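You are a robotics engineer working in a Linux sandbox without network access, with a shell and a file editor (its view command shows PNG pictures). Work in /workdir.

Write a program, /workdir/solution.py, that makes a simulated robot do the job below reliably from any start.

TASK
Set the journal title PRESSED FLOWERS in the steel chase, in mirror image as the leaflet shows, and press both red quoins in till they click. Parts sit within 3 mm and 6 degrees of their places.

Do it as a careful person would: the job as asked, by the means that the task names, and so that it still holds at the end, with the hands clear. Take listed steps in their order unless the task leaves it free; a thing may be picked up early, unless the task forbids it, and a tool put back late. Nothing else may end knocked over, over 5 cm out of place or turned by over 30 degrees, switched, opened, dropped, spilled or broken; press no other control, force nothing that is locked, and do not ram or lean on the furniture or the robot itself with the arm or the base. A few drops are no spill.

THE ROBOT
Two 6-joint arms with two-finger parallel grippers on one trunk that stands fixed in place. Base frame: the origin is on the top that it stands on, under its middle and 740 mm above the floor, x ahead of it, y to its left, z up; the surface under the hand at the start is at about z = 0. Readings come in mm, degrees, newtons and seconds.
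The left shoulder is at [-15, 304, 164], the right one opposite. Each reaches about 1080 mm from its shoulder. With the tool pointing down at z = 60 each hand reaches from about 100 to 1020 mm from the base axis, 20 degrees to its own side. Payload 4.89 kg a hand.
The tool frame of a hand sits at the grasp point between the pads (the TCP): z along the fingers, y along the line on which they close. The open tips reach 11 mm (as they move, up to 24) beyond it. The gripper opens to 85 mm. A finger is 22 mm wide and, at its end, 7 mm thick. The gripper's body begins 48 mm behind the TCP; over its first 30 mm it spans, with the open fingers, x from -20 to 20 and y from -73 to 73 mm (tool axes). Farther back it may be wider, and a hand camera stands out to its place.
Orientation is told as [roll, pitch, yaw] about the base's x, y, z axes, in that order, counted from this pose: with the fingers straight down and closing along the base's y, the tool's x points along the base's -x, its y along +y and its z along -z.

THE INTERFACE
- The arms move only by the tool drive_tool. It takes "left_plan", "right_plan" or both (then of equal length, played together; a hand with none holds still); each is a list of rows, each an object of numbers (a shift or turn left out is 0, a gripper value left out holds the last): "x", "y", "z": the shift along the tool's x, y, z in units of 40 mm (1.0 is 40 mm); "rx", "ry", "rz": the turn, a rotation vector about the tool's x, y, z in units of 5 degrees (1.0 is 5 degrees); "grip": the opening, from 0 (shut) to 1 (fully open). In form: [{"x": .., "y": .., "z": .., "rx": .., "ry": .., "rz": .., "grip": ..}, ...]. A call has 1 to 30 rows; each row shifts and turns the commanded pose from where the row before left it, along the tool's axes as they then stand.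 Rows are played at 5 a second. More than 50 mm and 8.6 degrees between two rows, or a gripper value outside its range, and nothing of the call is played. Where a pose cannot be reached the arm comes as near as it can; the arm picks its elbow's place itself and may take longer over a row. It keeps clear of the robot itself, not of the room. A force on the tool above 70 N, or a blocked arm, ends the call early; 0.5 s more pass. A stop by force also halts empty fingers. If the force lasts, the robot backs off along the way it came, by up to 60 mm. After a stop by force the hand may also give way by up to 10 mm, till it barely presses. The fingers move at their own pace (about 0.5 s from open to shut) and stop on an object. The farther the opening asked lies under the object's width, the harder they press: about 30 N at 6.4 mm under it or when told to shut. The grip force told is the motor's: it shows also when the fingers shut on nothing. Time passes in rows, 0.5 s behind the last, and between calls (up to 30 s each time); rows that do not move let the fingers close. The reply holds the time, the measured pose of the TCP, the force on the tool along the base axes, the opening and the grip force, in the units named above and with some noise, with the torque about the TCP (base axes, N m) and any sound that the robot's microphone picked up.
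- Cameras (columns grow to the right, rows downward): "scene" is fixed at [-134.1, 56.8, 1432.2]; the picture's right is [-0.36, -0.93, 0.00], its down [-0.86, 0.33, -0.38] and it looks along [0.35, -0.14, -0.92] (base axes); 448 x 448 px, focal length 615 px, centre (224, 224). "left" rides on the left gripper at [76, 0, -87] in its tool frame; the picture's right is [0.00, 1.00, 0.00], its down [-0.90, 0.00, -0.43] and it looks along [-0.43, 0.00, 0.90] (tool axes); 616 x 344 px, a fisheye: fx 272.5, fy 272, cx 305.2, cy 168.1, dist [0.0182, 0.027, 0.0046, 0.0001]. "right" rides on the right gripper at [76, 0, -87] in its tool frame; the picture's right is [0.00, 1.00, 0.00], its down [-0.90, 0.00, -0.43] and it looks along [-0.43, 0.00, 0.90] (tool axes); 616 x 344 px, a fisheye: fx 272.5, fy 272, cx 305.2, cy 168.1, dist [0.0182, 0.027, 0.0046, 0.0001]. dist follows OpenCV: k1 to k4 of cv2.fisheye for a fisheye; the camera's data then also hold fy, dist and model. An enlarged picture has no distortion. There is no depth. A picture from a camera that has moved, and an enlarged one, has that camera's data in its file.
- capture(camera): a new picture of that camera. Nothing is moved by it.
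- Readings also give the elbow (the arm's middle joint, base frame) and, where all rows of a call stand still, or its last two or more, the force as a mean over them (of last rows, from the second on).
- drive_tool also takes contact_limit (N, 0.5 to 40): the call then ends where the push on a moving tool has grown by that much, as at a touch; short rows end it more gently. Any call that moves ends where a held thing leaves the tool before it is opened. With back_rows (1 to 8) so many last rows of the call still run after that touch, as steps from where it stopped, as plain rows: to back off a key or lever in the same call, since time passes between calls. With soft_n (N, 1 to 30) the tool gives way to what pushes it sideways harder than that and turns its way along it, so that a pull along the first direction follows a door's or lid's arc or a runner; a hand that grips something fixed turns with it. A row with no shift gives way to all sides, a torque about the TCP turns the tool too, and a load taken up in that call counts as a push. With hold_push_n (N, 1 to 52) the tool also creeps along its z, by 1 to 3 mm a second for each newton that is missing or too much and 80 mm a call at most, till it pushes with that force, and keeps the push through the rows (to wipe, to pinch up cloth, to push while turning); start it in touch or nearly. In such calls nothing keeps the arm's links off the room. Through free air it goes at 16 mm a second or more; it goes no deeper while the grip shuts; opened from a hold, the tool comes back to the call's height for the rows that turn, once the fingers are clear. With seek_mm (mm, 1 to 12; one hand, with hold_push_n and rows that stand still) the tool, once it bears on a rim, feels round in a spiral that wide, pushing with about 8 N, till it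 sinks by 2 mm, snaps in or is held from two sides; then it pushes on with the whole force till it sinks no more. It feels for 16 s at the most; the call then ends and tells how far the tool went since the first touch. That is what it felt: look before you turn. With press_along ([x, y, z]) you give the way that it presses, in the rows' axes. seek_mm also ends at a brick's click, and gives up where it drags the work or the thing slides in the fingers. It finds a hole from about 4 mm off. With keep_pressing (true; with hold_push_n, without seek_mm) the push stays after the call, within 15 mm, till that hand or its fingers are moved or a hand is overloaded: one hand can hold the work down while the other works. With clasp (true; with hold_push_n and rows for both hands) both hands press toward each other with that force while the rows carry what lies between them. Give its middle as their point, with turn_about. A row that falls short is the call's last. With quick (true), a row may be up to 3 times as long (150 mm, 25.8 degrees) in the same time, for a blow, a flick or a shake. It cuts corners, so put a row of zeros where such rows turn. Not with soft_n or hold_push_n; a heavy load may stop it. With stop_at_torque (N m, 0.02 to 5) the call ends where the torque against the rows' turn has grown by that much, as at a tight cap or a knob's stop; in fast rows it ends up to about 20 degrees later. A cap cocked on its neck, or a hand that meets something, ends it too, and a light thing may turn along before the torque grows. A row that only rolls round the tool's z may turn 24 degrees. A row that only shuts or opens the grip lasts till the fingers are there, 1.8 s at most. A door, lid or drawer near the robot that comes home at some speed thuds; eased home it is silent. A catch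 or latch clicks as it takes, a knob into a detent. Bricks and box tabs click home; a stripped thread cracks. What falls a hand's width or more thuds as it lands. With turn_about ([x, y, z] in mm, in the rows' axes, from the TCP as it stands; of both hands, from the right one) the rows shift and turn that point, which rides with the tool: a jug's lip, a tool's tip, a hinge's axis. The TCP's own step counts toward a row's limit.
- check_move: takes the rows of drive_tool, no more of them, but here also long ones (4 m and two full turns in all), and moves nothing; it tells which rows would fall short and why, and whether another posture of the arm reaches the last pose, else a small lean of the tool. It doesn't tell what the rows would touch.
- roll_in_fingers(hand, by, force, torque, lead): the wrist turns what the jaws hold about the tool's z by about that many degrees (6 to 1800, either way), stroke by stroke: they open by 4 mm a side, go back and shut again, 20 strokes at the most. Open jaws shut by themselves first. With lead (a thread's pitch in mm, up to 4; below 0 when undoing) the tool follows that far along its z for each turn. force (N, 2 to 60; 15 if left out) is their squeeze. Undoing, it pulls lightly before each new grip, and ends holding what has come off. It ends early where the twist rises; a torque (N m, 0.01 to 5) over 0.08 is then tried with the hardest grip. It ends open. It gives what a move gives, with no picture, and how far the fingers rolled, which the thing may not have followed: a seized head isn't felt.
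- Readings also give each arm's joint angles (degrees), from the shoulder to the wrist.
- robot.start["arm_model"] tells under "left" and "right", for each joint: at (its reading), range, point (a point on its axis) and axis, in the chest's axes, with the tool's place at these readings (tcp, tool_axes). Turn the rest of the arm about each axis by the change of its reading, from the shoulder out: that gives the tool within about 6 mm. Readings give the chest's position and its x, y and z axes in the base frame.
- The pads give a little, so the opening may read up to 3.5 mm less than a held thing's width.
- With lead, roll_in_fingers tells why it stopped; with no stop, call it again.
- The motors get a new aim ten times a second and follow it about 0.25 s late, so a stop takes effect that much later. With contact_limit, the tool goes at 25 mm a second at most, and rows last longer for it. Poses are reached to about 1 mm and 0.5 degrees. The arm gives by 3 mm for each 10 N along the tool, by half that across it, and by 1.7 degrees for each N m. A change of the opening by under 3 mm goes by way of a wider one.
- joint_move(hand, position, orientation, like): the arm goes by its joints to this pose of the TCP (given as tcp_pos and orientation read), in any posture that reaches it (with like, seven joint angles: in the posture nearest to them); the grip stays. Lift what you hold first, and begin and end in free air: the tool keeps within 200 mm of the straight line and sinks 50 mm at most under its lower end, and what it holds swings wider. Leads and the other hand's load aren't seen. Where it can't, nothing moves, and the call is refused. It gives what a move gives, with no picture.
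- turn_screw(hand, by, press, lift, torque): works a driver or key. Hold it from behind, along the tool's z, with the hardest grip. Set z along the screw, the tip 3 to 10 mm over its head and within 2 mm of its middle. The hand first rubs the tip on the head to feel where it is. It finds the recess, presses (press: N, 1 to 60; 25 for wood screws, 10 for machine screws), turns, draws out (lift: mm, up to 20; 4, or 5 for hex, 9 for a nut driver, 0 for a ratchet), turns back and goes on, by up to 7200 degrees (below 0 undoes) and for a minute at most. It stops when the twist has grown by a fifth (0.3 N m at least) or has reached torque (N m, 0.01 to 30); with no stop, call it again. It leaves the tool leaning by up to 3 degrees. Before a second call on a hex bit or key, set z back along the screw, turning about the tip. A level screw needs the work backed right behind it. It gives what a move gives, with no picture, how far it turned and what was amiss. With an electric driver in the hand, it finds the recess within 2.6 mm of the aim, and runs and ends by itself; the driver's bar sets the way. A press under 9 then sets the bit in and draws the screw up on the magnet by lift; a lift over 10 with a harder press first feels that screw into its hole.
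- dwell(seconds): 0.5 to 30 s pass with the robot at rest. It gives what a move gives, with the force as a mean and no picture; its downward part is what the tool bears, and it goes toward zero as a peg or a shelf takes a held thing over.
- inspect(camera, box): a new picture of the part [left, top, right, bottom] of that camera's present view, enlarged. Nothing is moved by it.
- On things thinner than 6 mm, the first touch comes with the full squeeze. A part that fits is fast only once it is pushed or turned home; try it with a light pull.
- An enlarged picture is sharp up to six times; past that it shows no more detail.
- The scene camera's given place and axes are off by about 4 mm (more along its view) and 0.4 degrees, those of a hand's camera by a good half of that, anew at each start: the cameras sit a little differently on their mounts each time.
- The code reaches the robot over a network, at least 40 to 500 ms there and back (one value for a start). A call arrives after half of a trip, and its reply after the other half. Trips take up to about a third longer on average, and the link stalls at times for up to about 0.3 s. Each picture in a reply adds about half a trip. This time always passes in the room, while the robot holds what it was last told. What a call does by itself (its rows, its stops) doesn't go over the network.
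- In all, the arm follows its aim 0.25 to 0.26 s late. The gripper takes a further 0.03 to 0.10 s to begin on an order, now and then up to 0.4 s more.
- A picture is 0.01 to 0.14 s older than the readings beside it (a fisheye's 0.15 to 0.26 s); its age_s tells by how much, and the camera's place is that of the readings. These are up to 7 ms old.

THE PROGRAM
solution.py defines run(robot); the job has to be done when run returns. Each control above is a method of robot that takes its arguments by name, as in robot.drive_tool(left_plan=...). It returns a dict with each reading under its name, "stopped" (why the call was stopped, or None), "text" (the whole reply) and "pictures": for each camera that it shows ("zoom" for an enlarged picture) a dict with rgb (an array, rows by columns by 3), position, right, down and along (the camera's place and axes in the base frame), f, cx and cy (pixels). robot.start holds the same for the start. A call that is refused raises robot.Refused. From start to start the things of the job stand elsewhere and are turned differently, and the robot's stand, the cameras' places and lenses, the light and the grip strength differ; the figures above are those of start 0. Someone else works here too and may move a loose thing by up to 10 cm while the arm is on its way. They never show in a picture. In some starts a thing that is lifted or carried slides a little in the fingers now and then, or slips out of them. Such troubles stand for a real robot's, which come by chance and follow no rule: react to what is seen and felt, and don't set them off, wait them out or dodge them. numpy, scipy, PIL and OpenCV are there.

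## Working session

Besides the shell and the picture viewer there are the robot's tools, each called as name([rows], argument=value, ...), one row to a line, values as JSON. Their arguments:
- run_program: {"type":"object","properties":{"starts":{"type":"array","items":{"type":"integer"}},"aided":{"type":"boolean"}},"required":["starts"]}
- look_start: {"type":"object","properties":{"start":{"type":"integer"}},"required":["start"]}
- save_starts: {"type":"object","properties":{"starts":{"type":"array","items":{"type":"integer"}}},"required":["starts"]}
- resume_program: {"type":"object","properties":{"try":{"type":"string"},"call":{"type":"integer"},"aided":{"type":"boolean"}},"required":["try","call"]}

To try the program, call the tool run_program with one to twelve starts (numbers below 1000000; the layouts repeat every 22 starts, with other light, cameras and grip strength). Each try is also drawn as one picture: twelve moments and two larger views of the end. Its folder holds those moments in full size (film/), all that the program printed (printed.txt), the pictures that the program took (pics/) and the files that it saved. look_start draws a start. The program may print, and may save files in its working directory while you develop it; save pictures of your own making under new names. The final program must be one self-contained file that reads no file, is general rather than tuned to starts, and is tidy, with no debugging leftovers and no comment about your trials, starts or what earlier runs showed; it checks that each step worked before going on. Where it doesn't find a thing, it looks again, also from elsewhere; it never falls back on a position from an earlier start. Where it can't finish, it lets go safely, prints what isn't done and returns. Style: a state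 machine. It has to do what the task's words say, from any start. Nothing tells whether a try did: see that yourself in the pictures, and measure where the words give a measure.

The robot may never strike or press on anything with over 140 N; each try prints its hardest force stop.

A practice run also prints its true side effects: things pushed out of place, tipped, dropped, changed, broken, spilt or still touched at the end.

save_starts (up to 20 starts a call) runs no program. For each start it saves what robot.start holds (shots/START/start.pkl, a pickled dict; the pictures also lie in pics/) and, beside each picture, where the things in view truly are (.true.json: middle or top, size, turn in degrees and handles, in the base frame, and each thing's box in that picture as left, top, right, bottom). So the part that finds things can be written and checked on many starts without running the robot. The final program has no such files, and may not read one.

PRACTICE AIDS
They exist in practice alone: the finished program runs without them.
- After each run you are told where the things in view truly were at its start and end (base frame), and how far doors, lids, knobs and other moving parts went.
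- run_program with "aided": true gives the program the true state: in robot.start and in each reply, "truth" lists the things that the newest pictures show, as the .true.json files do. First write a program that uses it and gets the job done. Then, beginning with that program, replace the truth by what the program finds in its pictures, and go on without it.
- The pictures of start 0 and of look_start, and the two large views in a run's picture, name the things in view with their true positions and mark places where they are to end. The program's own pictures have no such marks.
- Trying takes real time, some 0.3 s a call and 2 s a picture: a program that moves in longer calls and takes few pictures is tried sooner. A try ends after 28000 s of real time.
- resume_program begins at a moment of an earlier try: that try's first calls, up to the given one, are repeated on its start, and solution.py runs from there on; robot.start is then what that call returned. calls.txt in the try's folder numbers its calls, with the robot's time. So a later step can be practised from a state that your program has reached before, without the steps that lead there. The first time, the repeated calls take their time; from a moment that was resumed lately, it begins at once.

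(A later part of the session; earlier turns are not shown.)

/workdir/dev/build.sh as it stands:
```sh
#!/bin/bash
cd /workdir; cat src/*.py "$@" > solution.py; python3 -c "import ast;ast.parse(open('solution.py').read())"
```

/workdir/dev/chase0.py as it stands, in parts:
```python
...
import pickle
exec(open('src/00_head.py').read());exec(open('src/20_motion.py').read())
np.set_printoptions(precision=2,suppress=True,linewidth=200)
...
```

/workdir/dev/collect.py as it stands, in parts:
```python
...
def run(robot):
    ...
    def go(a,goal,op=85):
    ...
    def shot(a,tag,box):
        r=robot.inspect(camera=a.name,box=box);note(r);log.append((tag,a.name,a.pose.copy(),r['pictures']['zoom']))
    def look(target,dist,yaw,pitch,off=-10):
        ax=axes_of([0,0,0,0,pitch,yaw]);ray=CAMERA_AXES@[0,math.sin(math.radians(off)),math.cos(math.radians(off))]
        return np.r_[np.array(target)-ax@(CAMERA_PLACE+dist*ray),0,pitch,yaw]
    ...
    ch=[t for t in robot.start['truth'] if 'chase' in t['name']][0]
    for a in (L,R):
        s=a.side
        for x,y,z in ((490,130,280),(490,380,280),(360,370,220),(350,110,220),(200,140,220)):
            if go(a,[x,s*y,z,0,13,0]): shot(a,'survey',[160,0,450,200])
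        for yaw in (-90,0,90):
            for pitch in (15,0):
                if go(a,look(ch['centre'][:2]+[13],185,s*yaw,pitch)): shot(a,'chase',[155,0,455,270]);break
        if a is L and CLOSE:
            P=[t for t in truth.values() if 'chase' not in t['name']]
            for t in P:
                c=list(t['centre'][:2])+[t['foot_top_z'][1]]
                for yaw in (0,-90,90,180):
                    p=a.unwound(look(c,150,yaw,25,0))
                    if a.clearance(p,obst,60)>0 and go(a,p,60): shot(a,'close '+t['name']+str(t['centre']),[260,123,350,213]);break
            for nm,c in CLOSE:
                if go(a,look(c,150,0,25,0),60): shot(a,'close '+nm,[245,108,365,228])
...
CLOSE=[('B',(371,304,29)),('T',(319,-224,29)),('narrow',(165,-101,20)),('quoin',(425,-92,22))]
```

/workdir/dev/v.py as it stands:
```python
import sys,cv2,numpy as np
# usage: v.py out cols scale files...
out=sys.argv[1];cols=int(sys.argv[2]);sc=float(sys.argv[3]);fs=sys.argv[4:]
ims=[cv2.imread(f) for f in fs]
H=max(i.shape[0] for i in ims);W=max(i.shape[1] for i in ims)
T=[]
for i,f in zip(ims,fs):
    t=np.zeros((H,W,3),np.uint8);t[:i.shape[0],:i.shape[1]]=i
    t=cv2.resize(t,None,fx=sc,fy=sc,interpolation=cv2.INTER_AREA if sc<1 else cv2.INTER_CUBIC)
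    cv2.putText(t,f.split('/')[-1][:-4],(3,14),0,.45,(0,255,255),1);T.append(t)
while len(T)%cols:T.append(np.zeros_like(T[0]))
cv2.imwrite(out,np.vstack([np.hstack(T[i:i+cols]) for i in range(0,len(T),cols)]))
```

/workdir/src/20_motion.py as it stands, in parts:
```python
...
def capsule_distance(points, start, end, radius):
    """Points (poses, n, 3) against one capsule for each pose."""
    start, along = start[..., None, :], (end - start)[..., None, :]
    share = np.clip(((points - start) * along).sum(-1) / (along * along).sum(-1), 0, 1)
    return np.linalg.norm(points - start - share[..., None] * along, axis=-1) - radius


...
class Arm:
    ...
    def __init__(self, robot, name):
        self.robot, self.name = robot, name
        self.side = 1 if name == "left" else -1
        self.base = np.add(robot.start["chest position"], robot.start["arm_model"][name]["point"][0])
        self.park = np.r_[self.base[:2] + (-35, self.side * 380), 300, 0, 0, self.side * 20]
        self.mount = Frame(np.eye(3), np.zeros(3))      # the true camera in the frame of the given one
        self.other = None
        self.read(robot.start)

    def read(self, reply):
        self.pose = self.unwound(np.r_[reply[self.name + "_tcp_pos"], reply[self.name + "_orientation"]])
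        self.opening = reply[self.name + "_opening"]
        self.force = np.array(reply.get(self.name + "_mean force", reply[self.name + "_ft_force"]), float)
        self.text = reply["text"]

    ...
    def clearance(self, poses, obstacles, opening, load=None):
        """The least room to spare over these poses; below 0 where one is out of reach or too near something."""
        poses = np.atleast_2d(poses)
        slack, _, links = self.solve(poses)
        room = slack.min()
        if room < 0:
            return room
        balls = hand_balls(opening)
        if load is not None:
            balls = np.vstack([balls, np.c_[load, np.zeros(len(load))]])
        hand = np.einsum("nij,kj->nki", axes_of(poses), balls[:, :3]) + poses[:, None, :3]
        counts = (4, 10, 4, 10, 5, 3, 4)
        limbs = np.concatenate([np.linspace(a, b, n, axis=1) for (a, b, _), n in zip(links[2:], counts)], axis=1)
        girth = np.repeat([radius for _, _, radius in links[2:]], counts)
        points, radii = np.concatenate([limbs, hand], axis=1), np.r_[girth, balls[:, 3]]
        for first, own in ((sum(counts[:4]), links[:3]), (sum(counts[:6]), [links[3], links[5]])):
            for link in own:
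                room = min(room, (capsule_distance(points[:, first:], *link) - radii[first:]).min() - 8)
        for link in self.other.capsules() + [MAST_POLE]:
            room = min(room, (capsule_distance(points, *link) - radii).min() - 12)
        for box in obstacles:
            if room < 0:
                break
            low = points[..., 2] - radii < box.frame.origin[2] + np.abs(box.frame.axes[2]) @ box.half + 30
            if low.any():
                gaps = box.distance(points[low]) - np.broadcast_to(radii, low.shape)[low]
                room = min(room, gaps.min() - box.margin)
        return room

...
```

View /workdir/dev/v.png

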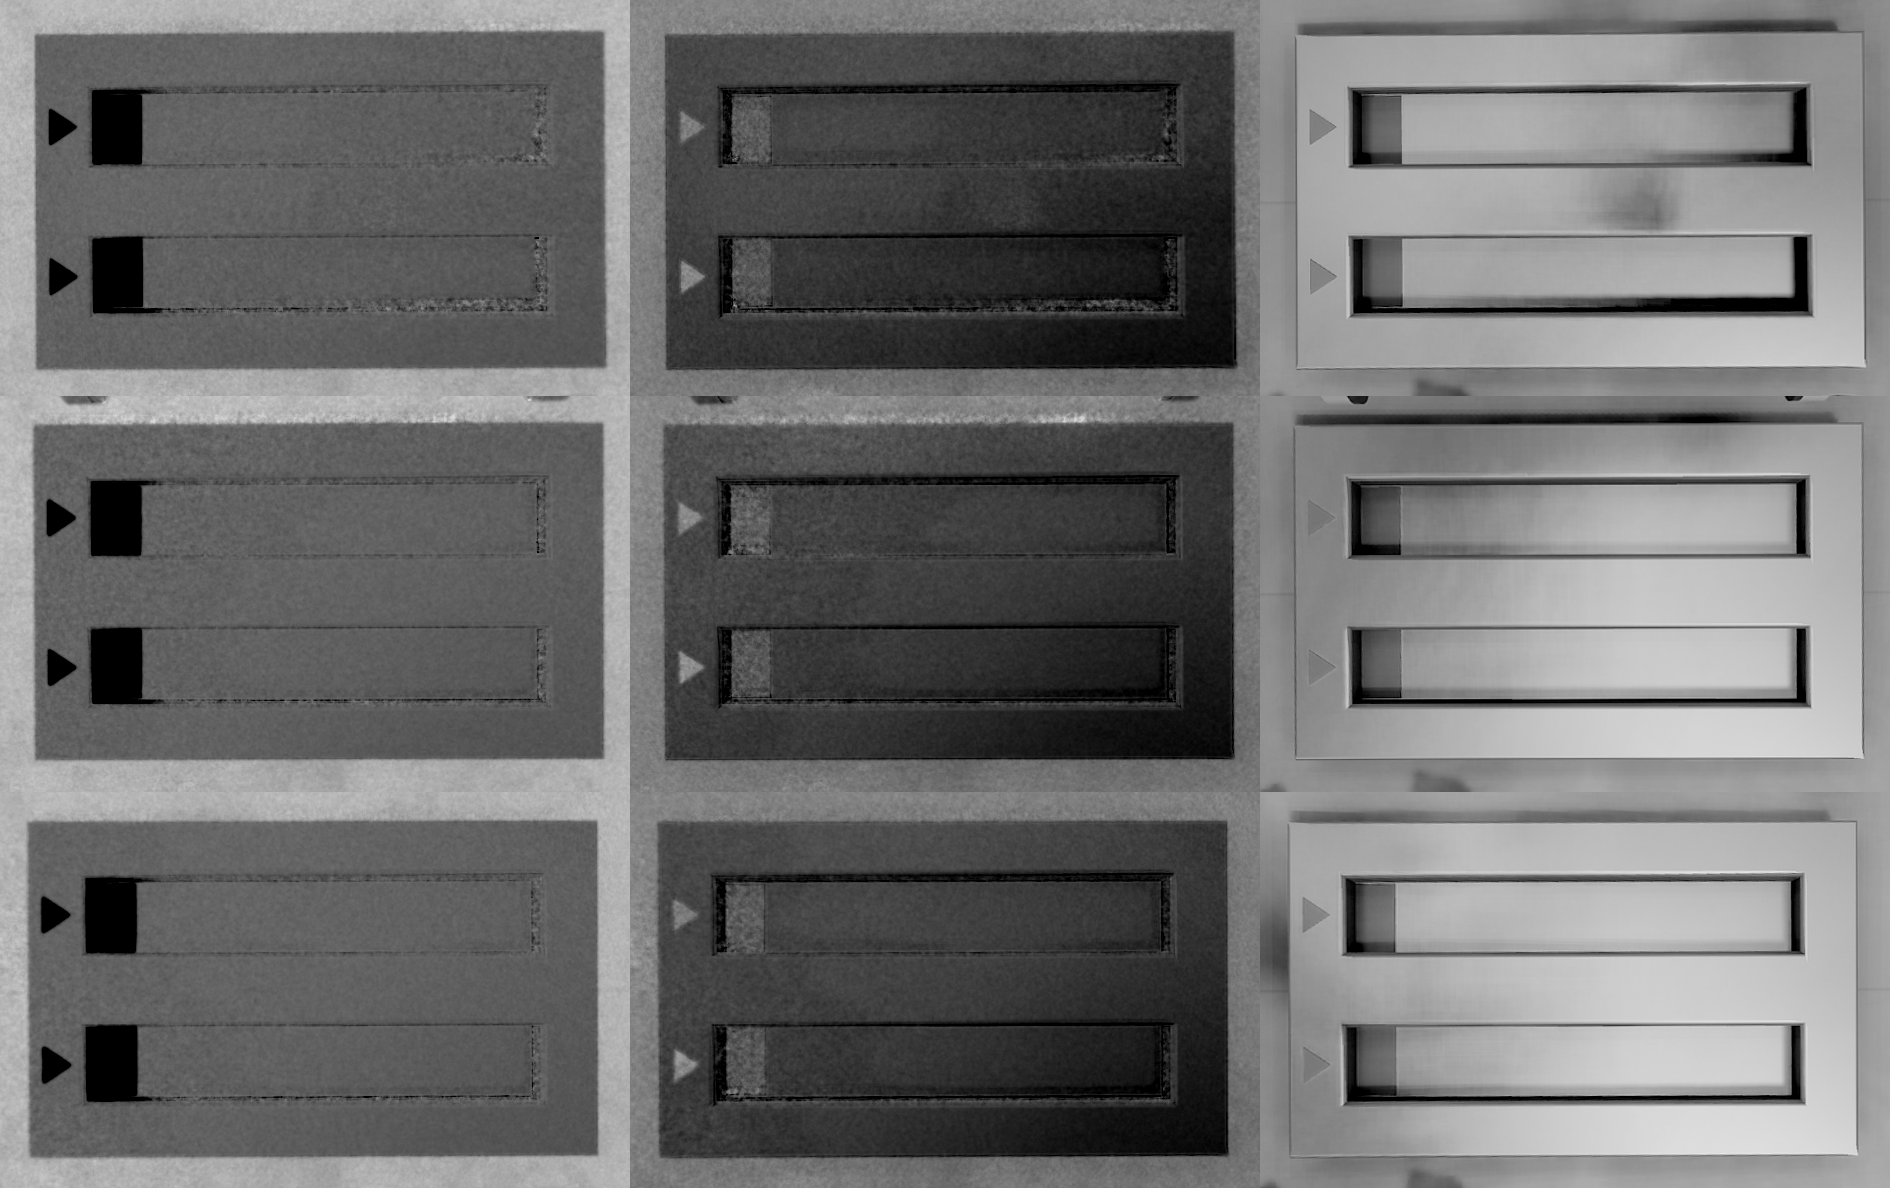

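```bash
cd /workdir; python3 - <<'E'
s=open('src/20_motion.py').read()
s=s.replace("self.base[:2] + (-35, self.side * 380), 300","self.base[:2] + (-90, self.side * 500), 300")
s=s.replace("(capsule_distance(points, *link) - radii).min() - 12)","(capsule_distance(points, *link) - radii).min() - 30)")
s=s.replace("- radii[first:]).min() - 8)","- radii[first:]).min() - 15)")
open('src/20_motion.py','w').write(s)
s=open('dev/collect.py').read()
s=s[:s.index("        if a is L and CLOSE")]+'''        if a is L:
            for t in robot.start['truth']+list(truth.values()):
                if t['tilt']:
                    for yaw in (0,90,45):
                        if go(a,look(t['centre'],170,yaw,0),60): shot(a,'tipped',[245,68,365,188])
                    break
        go(a,a.park)
    pickle.dump((log,list(truth.values())),open('look.pkl','wb'))
'''
open('dev/collect.py','w').write(s)
E
dev/build.sh dev/collect.py
```

```text
(no output)
```

run_program(starts=[8,9,16,36,37,39], aided=true)

```text
start 8: the program ran to its end; ended at 64 s after 58 calls; force stops 1, the hardest at 86 N; side effects: none; picture: runs/010_start8/film.png
truly, at the start (base frame, mm): steel chase middle [317.0, -87.0, 7.0], turned -87.0 degrees; letter p block middle [253.0, -214.0, 12.0], turned -38.0 degrees; letter r block middle [305.0, -531.0, 12.0], turned -147.0 degrees; letter e block middle [394.0, 290.0, 12.0], turned -117.0 degrees; letter s block middle [381.0, -215.0, 12.0], turned -180.0 degrees; letter s block middle [426.0, -243.0, 12.0], turned 172.0 degrees; letter e block middle [204.0, -135.0, 12.0], turned 86.0 degrees; letter d block middle [440.0, 5.0, 12.0], turned 2.0 degrees; wide spacer block middle [437.0, -83.0, 10.0], turned 104.0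 degrees; letter f block middle [237.0, 150.0, 18.0], turned 38.0 degrees; letter l block middle [211.0, 280.0, 12.0], turned -24.0 degrees; letter o block middle [449.0, 109.0, 12.0], turned -151.0 degrees; letter w block middle [387.0, -424.0, 18.0], turned -114.0 degrees; letter e block middle [82.0, 13.0, 12.0], turned 140.0 degrees; letter r block middle [182.0, -54.0, 12.0], turned -94.0 degrees; letter s block middle [443.0, -328.0, 8.0], turned 34.0 degrees
truly, at the end (base frame, mm): steel chase middle [317.0, -87.0, 7.0], turned -87.0 degrees; letter p block middle [253.0, -214.0, 12.0], turned -38.0 degrees; letter r block middle [305.0, -531.0, 12.0], turned -147.0 degrees; letter e block middle [394.0, 290.0, 12.0], turned -117.0 degrees; letter s block middle [381.0, -215.0, 12.0], turned -180.0 degrees; letter s block middle [426.0, -243.0, 12.0], turned 172.0 degrees; letter e block middle [204.0, -135.0, 12.0], turned 86.0 degrees; letter d block middle [440.0, 5.0, 12.0], turned 2.0 degrees; wide spacer block middle [437.0, -83.0, 10.0], turned 104.0 degrees; letter f block middle [237.0, 150.0, 18.0], turned 38.0 degrees; letter l block middle [211.0, 280.0, 12.0], turned -24.0 degrees; letter o block middle [449.0, 109.0, 12.0], turned -151.0 degrees; letter w block middle [387.0, -424.0, 18.0], turned -114.0 degrees; letter e block middle [82.0, 13.0, 12.0], turned 140.0 degrees; letter r block middle [182.0, -54.0, 12.0], turned -94.0 degrees; letter s block middle [443.0, -328.0, 8.0], turned 34.0 degrees
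bad goal left [ 473.4703475  -328.           84.23362282    0.            0.
    0.        ]
bad goal left [ 443.         -297.5296525    84.23362282    0.            0.
   90.        ]
bad goal left [ 464.54578934 -306.45421066   84.23362282    0.            0.
   45.        ]
STOP stopped in row 6 (left hand): the force on the tool passed its limit at 86 N (the readings are from after the stop); the commanded pose is now the measured one

start 9: the program ran to its end; ended at 72 s after 58 calls; force stops 0; side effects: none; picture: runs/010_start9/film.png
truly, at the start (base frame, mm): steel chase middle [327.0, -88.0, 7.0], turned -179.0 degrees; letter p block middle [366.0, 127.0, 12.0], turned -17.0 degrees; letter r block middle [274.0, -190.0, 18.0], turned -109.0 degrees; letter e block middle [162.0, 61.0, 12.0], turned -89.0 degrees; letter s block middle [183.0, -50.0, 12.0], turned 77.0 degrees; letter s block middle [230.0, -323.0, 18.0], turned -92.0 degrees; letter e block middle [176.0, 4.0, 12.0], turned 69.0 degrees; letter d block middle [322.0, 120.0, 12.0], turned 87.0 degrees; wide spacer block middle [120.0, -106.0, 10.0], turned 68.0 degrees; letter f block middle [218.0, 31.0, 12.0], turned 86.0 degrees; letter l block middle [132.0, 18.0, 12.0], turned 123.0 degrees; letter o block middle [276.0, 43.0, 12.0], turned 36.0 degrees; letter w block middle [298.0, -381.0, 12.0], turned -91.0 degrees; letter e block middle [112.0, 249.0, 12.0], turned 109.0 degrees; letter r block middle [465.0, 370.0, 12.0], turned 146.0 degrees; letter s block middle [205.0, -424.0, 12.0], turned -70.0 degrees
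truly, at the end (base frame, mm): steel chase middle [327.0, -88.0, 7.0], turned -179.0 degrees; letter p block middle [366.0, 127.0, 12.0], turned -17.0 degrees; letter r block middle [274.0, -190.0, 18.0], turned -109.0 degrees; letter e block middle [162.0, 61.0, 12.0], turned -89.0 degrees; letter s block middle [183.0, -50.0, 12.0], turned 77.0 degrees; letter s block middle [230.0, -323.0, 18.0], turned -92.0 degrees; letter e block middle [176.0, 4.0, 12.0], turned 69.0 degrees; letter d block middle [322.0, 120.0, 12.0], turned 87.0 degrees; wide spacer block middle [120.0, -106.0, 10.0], turned 68.0 degrees; letter f block middle [218.0, 31.0, 12.0], turned 86.0 degrees; letter l block middle [132.0, 18.0, 12.0], turned 123.0 degrees; letter o block middle [276.0, 43.0, 12.0], turned 36.0 degrees; letter w block middle [298.0, -381.0, 12.0], turned -91.0 degrees; letter e block middle [112.0, 249.0, 12.0], turned 109.0 degrees; letter r block middle [465.0, 370.0, 12.0], turned 146.0 degrees; letter s block middle [205.0, -424.0, 12.0], turned -70.0 degrees

start 16: the program ran to its end; ended at 85 s after 58 calls; force stops 0; side effects: none; picture: runs/010_start16/film.png
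truly, at the start (base frame, mm): steel chase middle [199.0, 13.0, 7.0], turned 126.0 degrees; letter p block middle [395.0, 160.0, 12.0], turned -109.0 degrees; letter r block middle [74.0, -204.0, 12.0], turned 17.0 degrees; letter e block middle [313.0, 169.0, 12.0], turned -75.0 degrees; letter s block middle [335.0, 120.0, 12.0], turned 74.0 degrees; letter s block middle [292.0, -404.0, 12.0], turned -129.0 degrees; letter e block middle [117.0, 181.0, 12.0], turned 79.0 degrees; letter d block middle [365.0, 32.0, 12.0], turned 58.0 degrees; wide spacer block middle [351.0, -72.0, 10.0], turned 77.0 degrees; letter f block middle [425.0, -39.0, 12.0], turned -161.0 degrees; letter l block middle [403.0, 334.0, 18.0], turned -32.0 degrees; letter o block middle [181.0, 163.0, 12.0], turned 108.0 degrees; letter w block middle [234.0, -167.0, 18.0], turned 80.0 degrees; letter e block middle [427.0, 13.0, 12.0], turned 119.0 degrees; letter r block middle [438.0, 146.0, 12.0], turned 165.0 degrees; letter s block middle [434.0, 76.0, 12.0], turned 172.0 degrees
truly, at the end (base frame, mm): steel chase middle [199.0, 13.0, 7.0], turned 126.0 degrees; letter p block middle [395.0, 160.0, 12.0], turned -109.0 degrees; letter r block middle [74.0, -204.0, 12.0], turned 17.0 degrees; letter e block middle [313.0, 169.0, 12.0], turned -75.0 degrees; letter s block middle [335.0, 120.0, 12.0], turned 74.0 degrees; letter s block middle [292.0, -404.0, 12.0], turned -129.0 degrees; letter e block middle [117.0, 181.0, 12.0], turned 79.0 degrees; letter d block middle [365.0, 32.0, 12.0], turned 58.0 degrees; wide spacer block middle [351.0, -72.0, 10.0], turned 77.0 degrees; letter f block middle [425.0, -39.0, 12.0], turned -161.0 degrees; letter l block middle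 [403.0, 334.0, 18.0], turned -32.0 degrees; letter o block middle [181.0, 163.0, 12.0], turned 108.0 degrees; letter w block middle [234.0, -167.0, 18.0], turned 80.0 degrees; letter e block middle [427.0, 13.0, 12.0], turned 119.0 degrees; letter r block middle [438.0, 146.0, 12.0], turned 165.0 degrees; letter s block middle [434.0, 76.0, 12.0], turned 172.0 degrees

start 36: the program ran to its end; ended at 78 s after 58 calls; force stops 0; side effects: none; picture: runs/010_start36/film.png
truly, at the start (base frame, mm): steel chase middle [264.0, 63.0, 7.0], turned -89.0 degrees; letter p block middle [420.0, 363.0, 12.0], turned -95.0 degrees; letter r block middle [435.0, -285.0, 12.0], turned 111.0 degrees; letter e block middle [356.0, 118.0, 12.0], turned -70.0 degrees; letter s block middle [133.0, -37.0, 12.0], turned 171.0 degrees; letter s block middle [100.0, -150.0, 12.0], turned -105.0 degrees; letter e block middle [210.0, 245.0, 18.0], turned -173.0 degrees; letter d block middle [208.0, 187.0, 12.0], turned 3.0 degrees; wide spacer block middle [367.0, -17.0, 10.0], turned -57.0 degrees; letter f block middle [390.0, 173.0, 12.0], turned -150.0 degrees; letter l block middle [142.0, 125.0, 12.0], turned 116.0 degrees; letter o block middle [287.0, 366.0, 18.0], turned 180.0 degrees; letter w block middle [386.0, 74.0, 12.0], turned -51.0 degrees; letter e block middle [176.0, -21.0, 12.0], turned -13.0 degrees; letter r block middle [332.0, 264.0, 18.0], turned 31.0 degrees; letter s block middle [224.0, -142.0, 18.0], turned -173.0 degrees
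truly, at the end (base frame, mm): steel chase middle [264.0, 63.0, 7.0], turned -89.0 degrees; letter p block middle [420.0, 363.0, 12.0], turned -95.0 degrees; letter r block middle [435.0, -285.0, 12.0], turned 111.0 degrees; letter e block middle [356.0, 118.0, 12.0], turned -70.0 degrees; letter s block middle [133.0, -37.0, 12.0], turned 171.0 degrees; letter s block middle [100.0, -150.0, 12.0], turned -105.0 degrees; letter e block middle [210.0, 245.0, 18.0], turned -173.0 degrees; letter d block middle [208.0, 187.0, 12.0], turned 3.0 degrees; wide spacer block middle [367.0, -17.0, 10.0], turned -57.0 degrees; letter f block middle [390.0, 173.0, 12.0], turned -150.0 degrees; letter l block middle [142.0, 125.0, 12.0], turned 116.0 degrees; letter o block middle [287.0, 366.0, 18.0], turned 180.0 degrees; letter w block middle [386.0, 74.0, 12.0], turned -51.0 degrees; letter e block middle [176.0, -21.0, 12.0], turned -13.0 degrees; letter r block middle [332.0, 264.0, 18.0], turned 31.0 degrees; letter s block middle [224.0, -142.0, 18.0], turned -173.0 degrees

start 37: the program ran to its end; ended at 72 s after 58 calls; force stops 0; side effects: none; picture: runs/010_start37/film.png
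truly, at the start (base frame, mm): steel chase middle [329.0, 77.0, 7.0], turned -78.0 degrees; letter p block middle [299.0, 223.0, 12.0], turned 109.0 degrees; letter r block middle [170.0, -41.0, 12.0], turned -52.0 degrees; letter e block middle [269.0, 321.0, 18.0], turned 17.0 degrees; letter s block middle [114.0, 208.0, 12.0], turned -155.0 degrees; letter s block middle [221.0, -219.0, 18.0], turned -140.0 degrees; letter e block middle [219.0, 44.0, 12.0], turned 160.0 degrees; letter d block middle [189.0, 189.0, 12.0], turned -155.0 degrees; wide spacer block middle [449.0, 69.0, 10.0], turned 26.0 degrees; letter f block middle [282.0, 277.0, 18.0], turned 154.0 degrees; letter l block middle [379.0, 277.0, 18.0], turned -48.0 degrees; letter o block middle [413.0, 463.0, 12.0], turned 172.0 degrees; letter w block middle [92.0, -140.0, 12.0], turned -169.0 degrees; letter e block middle [69.0, 259.0, 12.0], turned 84.0 degrees; letter r block middle [435.0, 175.0, 12.0], turned 173.0 degrees; letter s block middle [265.0, -128.0, 18.0], turned -38.0 degrees
truly, at the end (base frame, mm): steel chase middle [329.0, 77.0, 7.0], turned -78.0 degrees; letter p block middle [299.0, 223.0, 12.0], turned 109.0 degrees; letter r block middle [170.0, -41.0, 12.0], turned -52.0 degrees; letter e block middle [269.0, 321.0, 18.0], turned 17.0 degrees; letter s block middle [114.0, 208.0, 12.0], turned -155.0 degrees; letter s block middle [221.0, -219.0, 18.0], turned -140.0 degrees; letter e block middle [219.0, 44.0, 12.0], turned 160.0 degrees; letter d block middle [189.0, 189.0, 12.0], turned -155.0 degrees; wide spacer block middle [449.0, 69.0, 10.0], turned 26.0 degrees; letter f block middle [282.0, 277.0, 18.0], turned 154.0 degrees; letter l block middle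 [379.0, 277.0, 18.0], turned -48.0 degrees; letter o block middle [413.0, 463.0, 12.0], turned 172.0 degrees; letter w block middle [92.0, -140.0, 12.0], turned -169.0 degrees; letter e block middle [69.0, 259.0, 12.0], turned 84.0 degrees; letter r block middle [435.0, 175.0, 12.0], turned 173.0 degrees; letter s block middle [265.0, -128.0, 18.0], turned -38.0 degrees

start 39: the program ran to its end; ended at 73 s after 58 calls; force stops 1, the hardest at 70 N; side effects: none; picture: runs/010_start39/film.png
truly, at the start (base frame, mm): steel chase middle [333.0, -90.0, 7.0], turned 88.0 degrees; letter p block middle [438.0, 79.0, 12.0], turned 112.0 degrees; letter r block middle [214.0, -516.0, 12.0], turned 94.0 degrees; letter e block middle [450.0, 21.0, 12.0], turned 34.0 degrees; letter s block middle [442.0, -42.0, 12.0], turned -24.0 degrees; letter s block middle [440.0, -465.0, 12.0], turned 134.0 degrees; letter d block middle [329.0, 107.0, 18.0], turned 57.0 degrees; wide spacer block middle [202.0, -203.0, 10.0], turned -90.0 degrees; letter f block middle [154.0, -202.0, 12.0], turned -6.0 degrees; letter l block middle [159.0, 238.0, 12.0], turned -129.0 degrees; letter o block middle [170.0, -90.0, 12.0], turned -31.0 degrees; letter w block middle [441.0, -231.0, 12.0], turned 90.0 degrees; letter e block middle [400.0, 314.0, 12.0], turned -154.0 degrees; letter r block middle [226.0, -108.0, 12.0], turned 5.0 degrees; letter s block middle [436.0, -170.0, 12.0], turned 170.0 degrees; narrow spacer block middle [219.0, -296.0, 16.0], turned 158.0 degrees
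truly, at the end (base frame, mm): steel chase middle [333.0, -90.0, 7.0], turned 88.0 degrees; letter p block middle [438.0, 79.0, 12.0], turned 112.0 degrees; letter r block middle [214.0, -516.0, 12.0], turned 94.0 degrees; letter e block middle [450.0, 21.0, 12.0], turned 34.0 degrees; letter s block middle [442.0, -42.0, 12.0], turned -24.0 degrees; letter s block middle [440.0, -465.0, 12.0], turned 134.0 degrees; letter e block middle [126.0, -48.0, 12.0], turned 178.0 degrees; letter d block middle [329.0, 107.0, 18.0], turned 57.0 degrees; wide spacer block middle [202.0, -203.0, 10.0], turned -90.0 degrees; letter f block middle [154.0, -202.0, 12.0], turned -6.0 degrees; letter l block middle [159.0, 238.0, 12.0], turned -129.0 degrees; letter o block middle [170.0, -90.0, 12.0], turned -31.0 degrees; letter w block middle [441.0, -231.0, 12.0], turned 90.0 degrees; letter e block middle [400.0, 314.0, 12.0], turned -154.0 degrees; letter r block middle [226.0, -108.0, 12.0], turned 5.0 degrees; letter s block middle [436.0, -170.0, 12.0], turned 170.0 degrees
STOP stopped in row 5 (left hand): the force on the tool passed its limit at 70 N (the readings are from after the stop); the commanded pose is now the measured one
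```

```bash
cd /workdir; cat runs/01[0-5]*/printed.txt | cut -c1-200 | head -30; python3 dev/v.py dev/v.png 8 0.4 runs/*_start9/pics/*zoom.png runs/*_start16/pics/*zoom.png $(ls runs/*_start8/pics/*zoom.png | head -16)
```

```text
STOP stopped in row 5 (left hand): the force on the tool passed its limit at 70 N (the readings are from after the stop); the commanded pose is now the measured one
bad goal left [ 473.4703475  -328.           84.23362282    0.            0.
    0.        ]
bad goal left [ 443.         -297.5296525    84.23362282    0.            0.
   90.        ]
bad goal left [ 464.54578934 -306.45421066   84.23362282    0.            0.
   45.        ]
STOP stopped in row 6 (left hand): the force on the tool passed its limit at 86 N (the readings are from after the stop); the commanded pose is now the measured one
```

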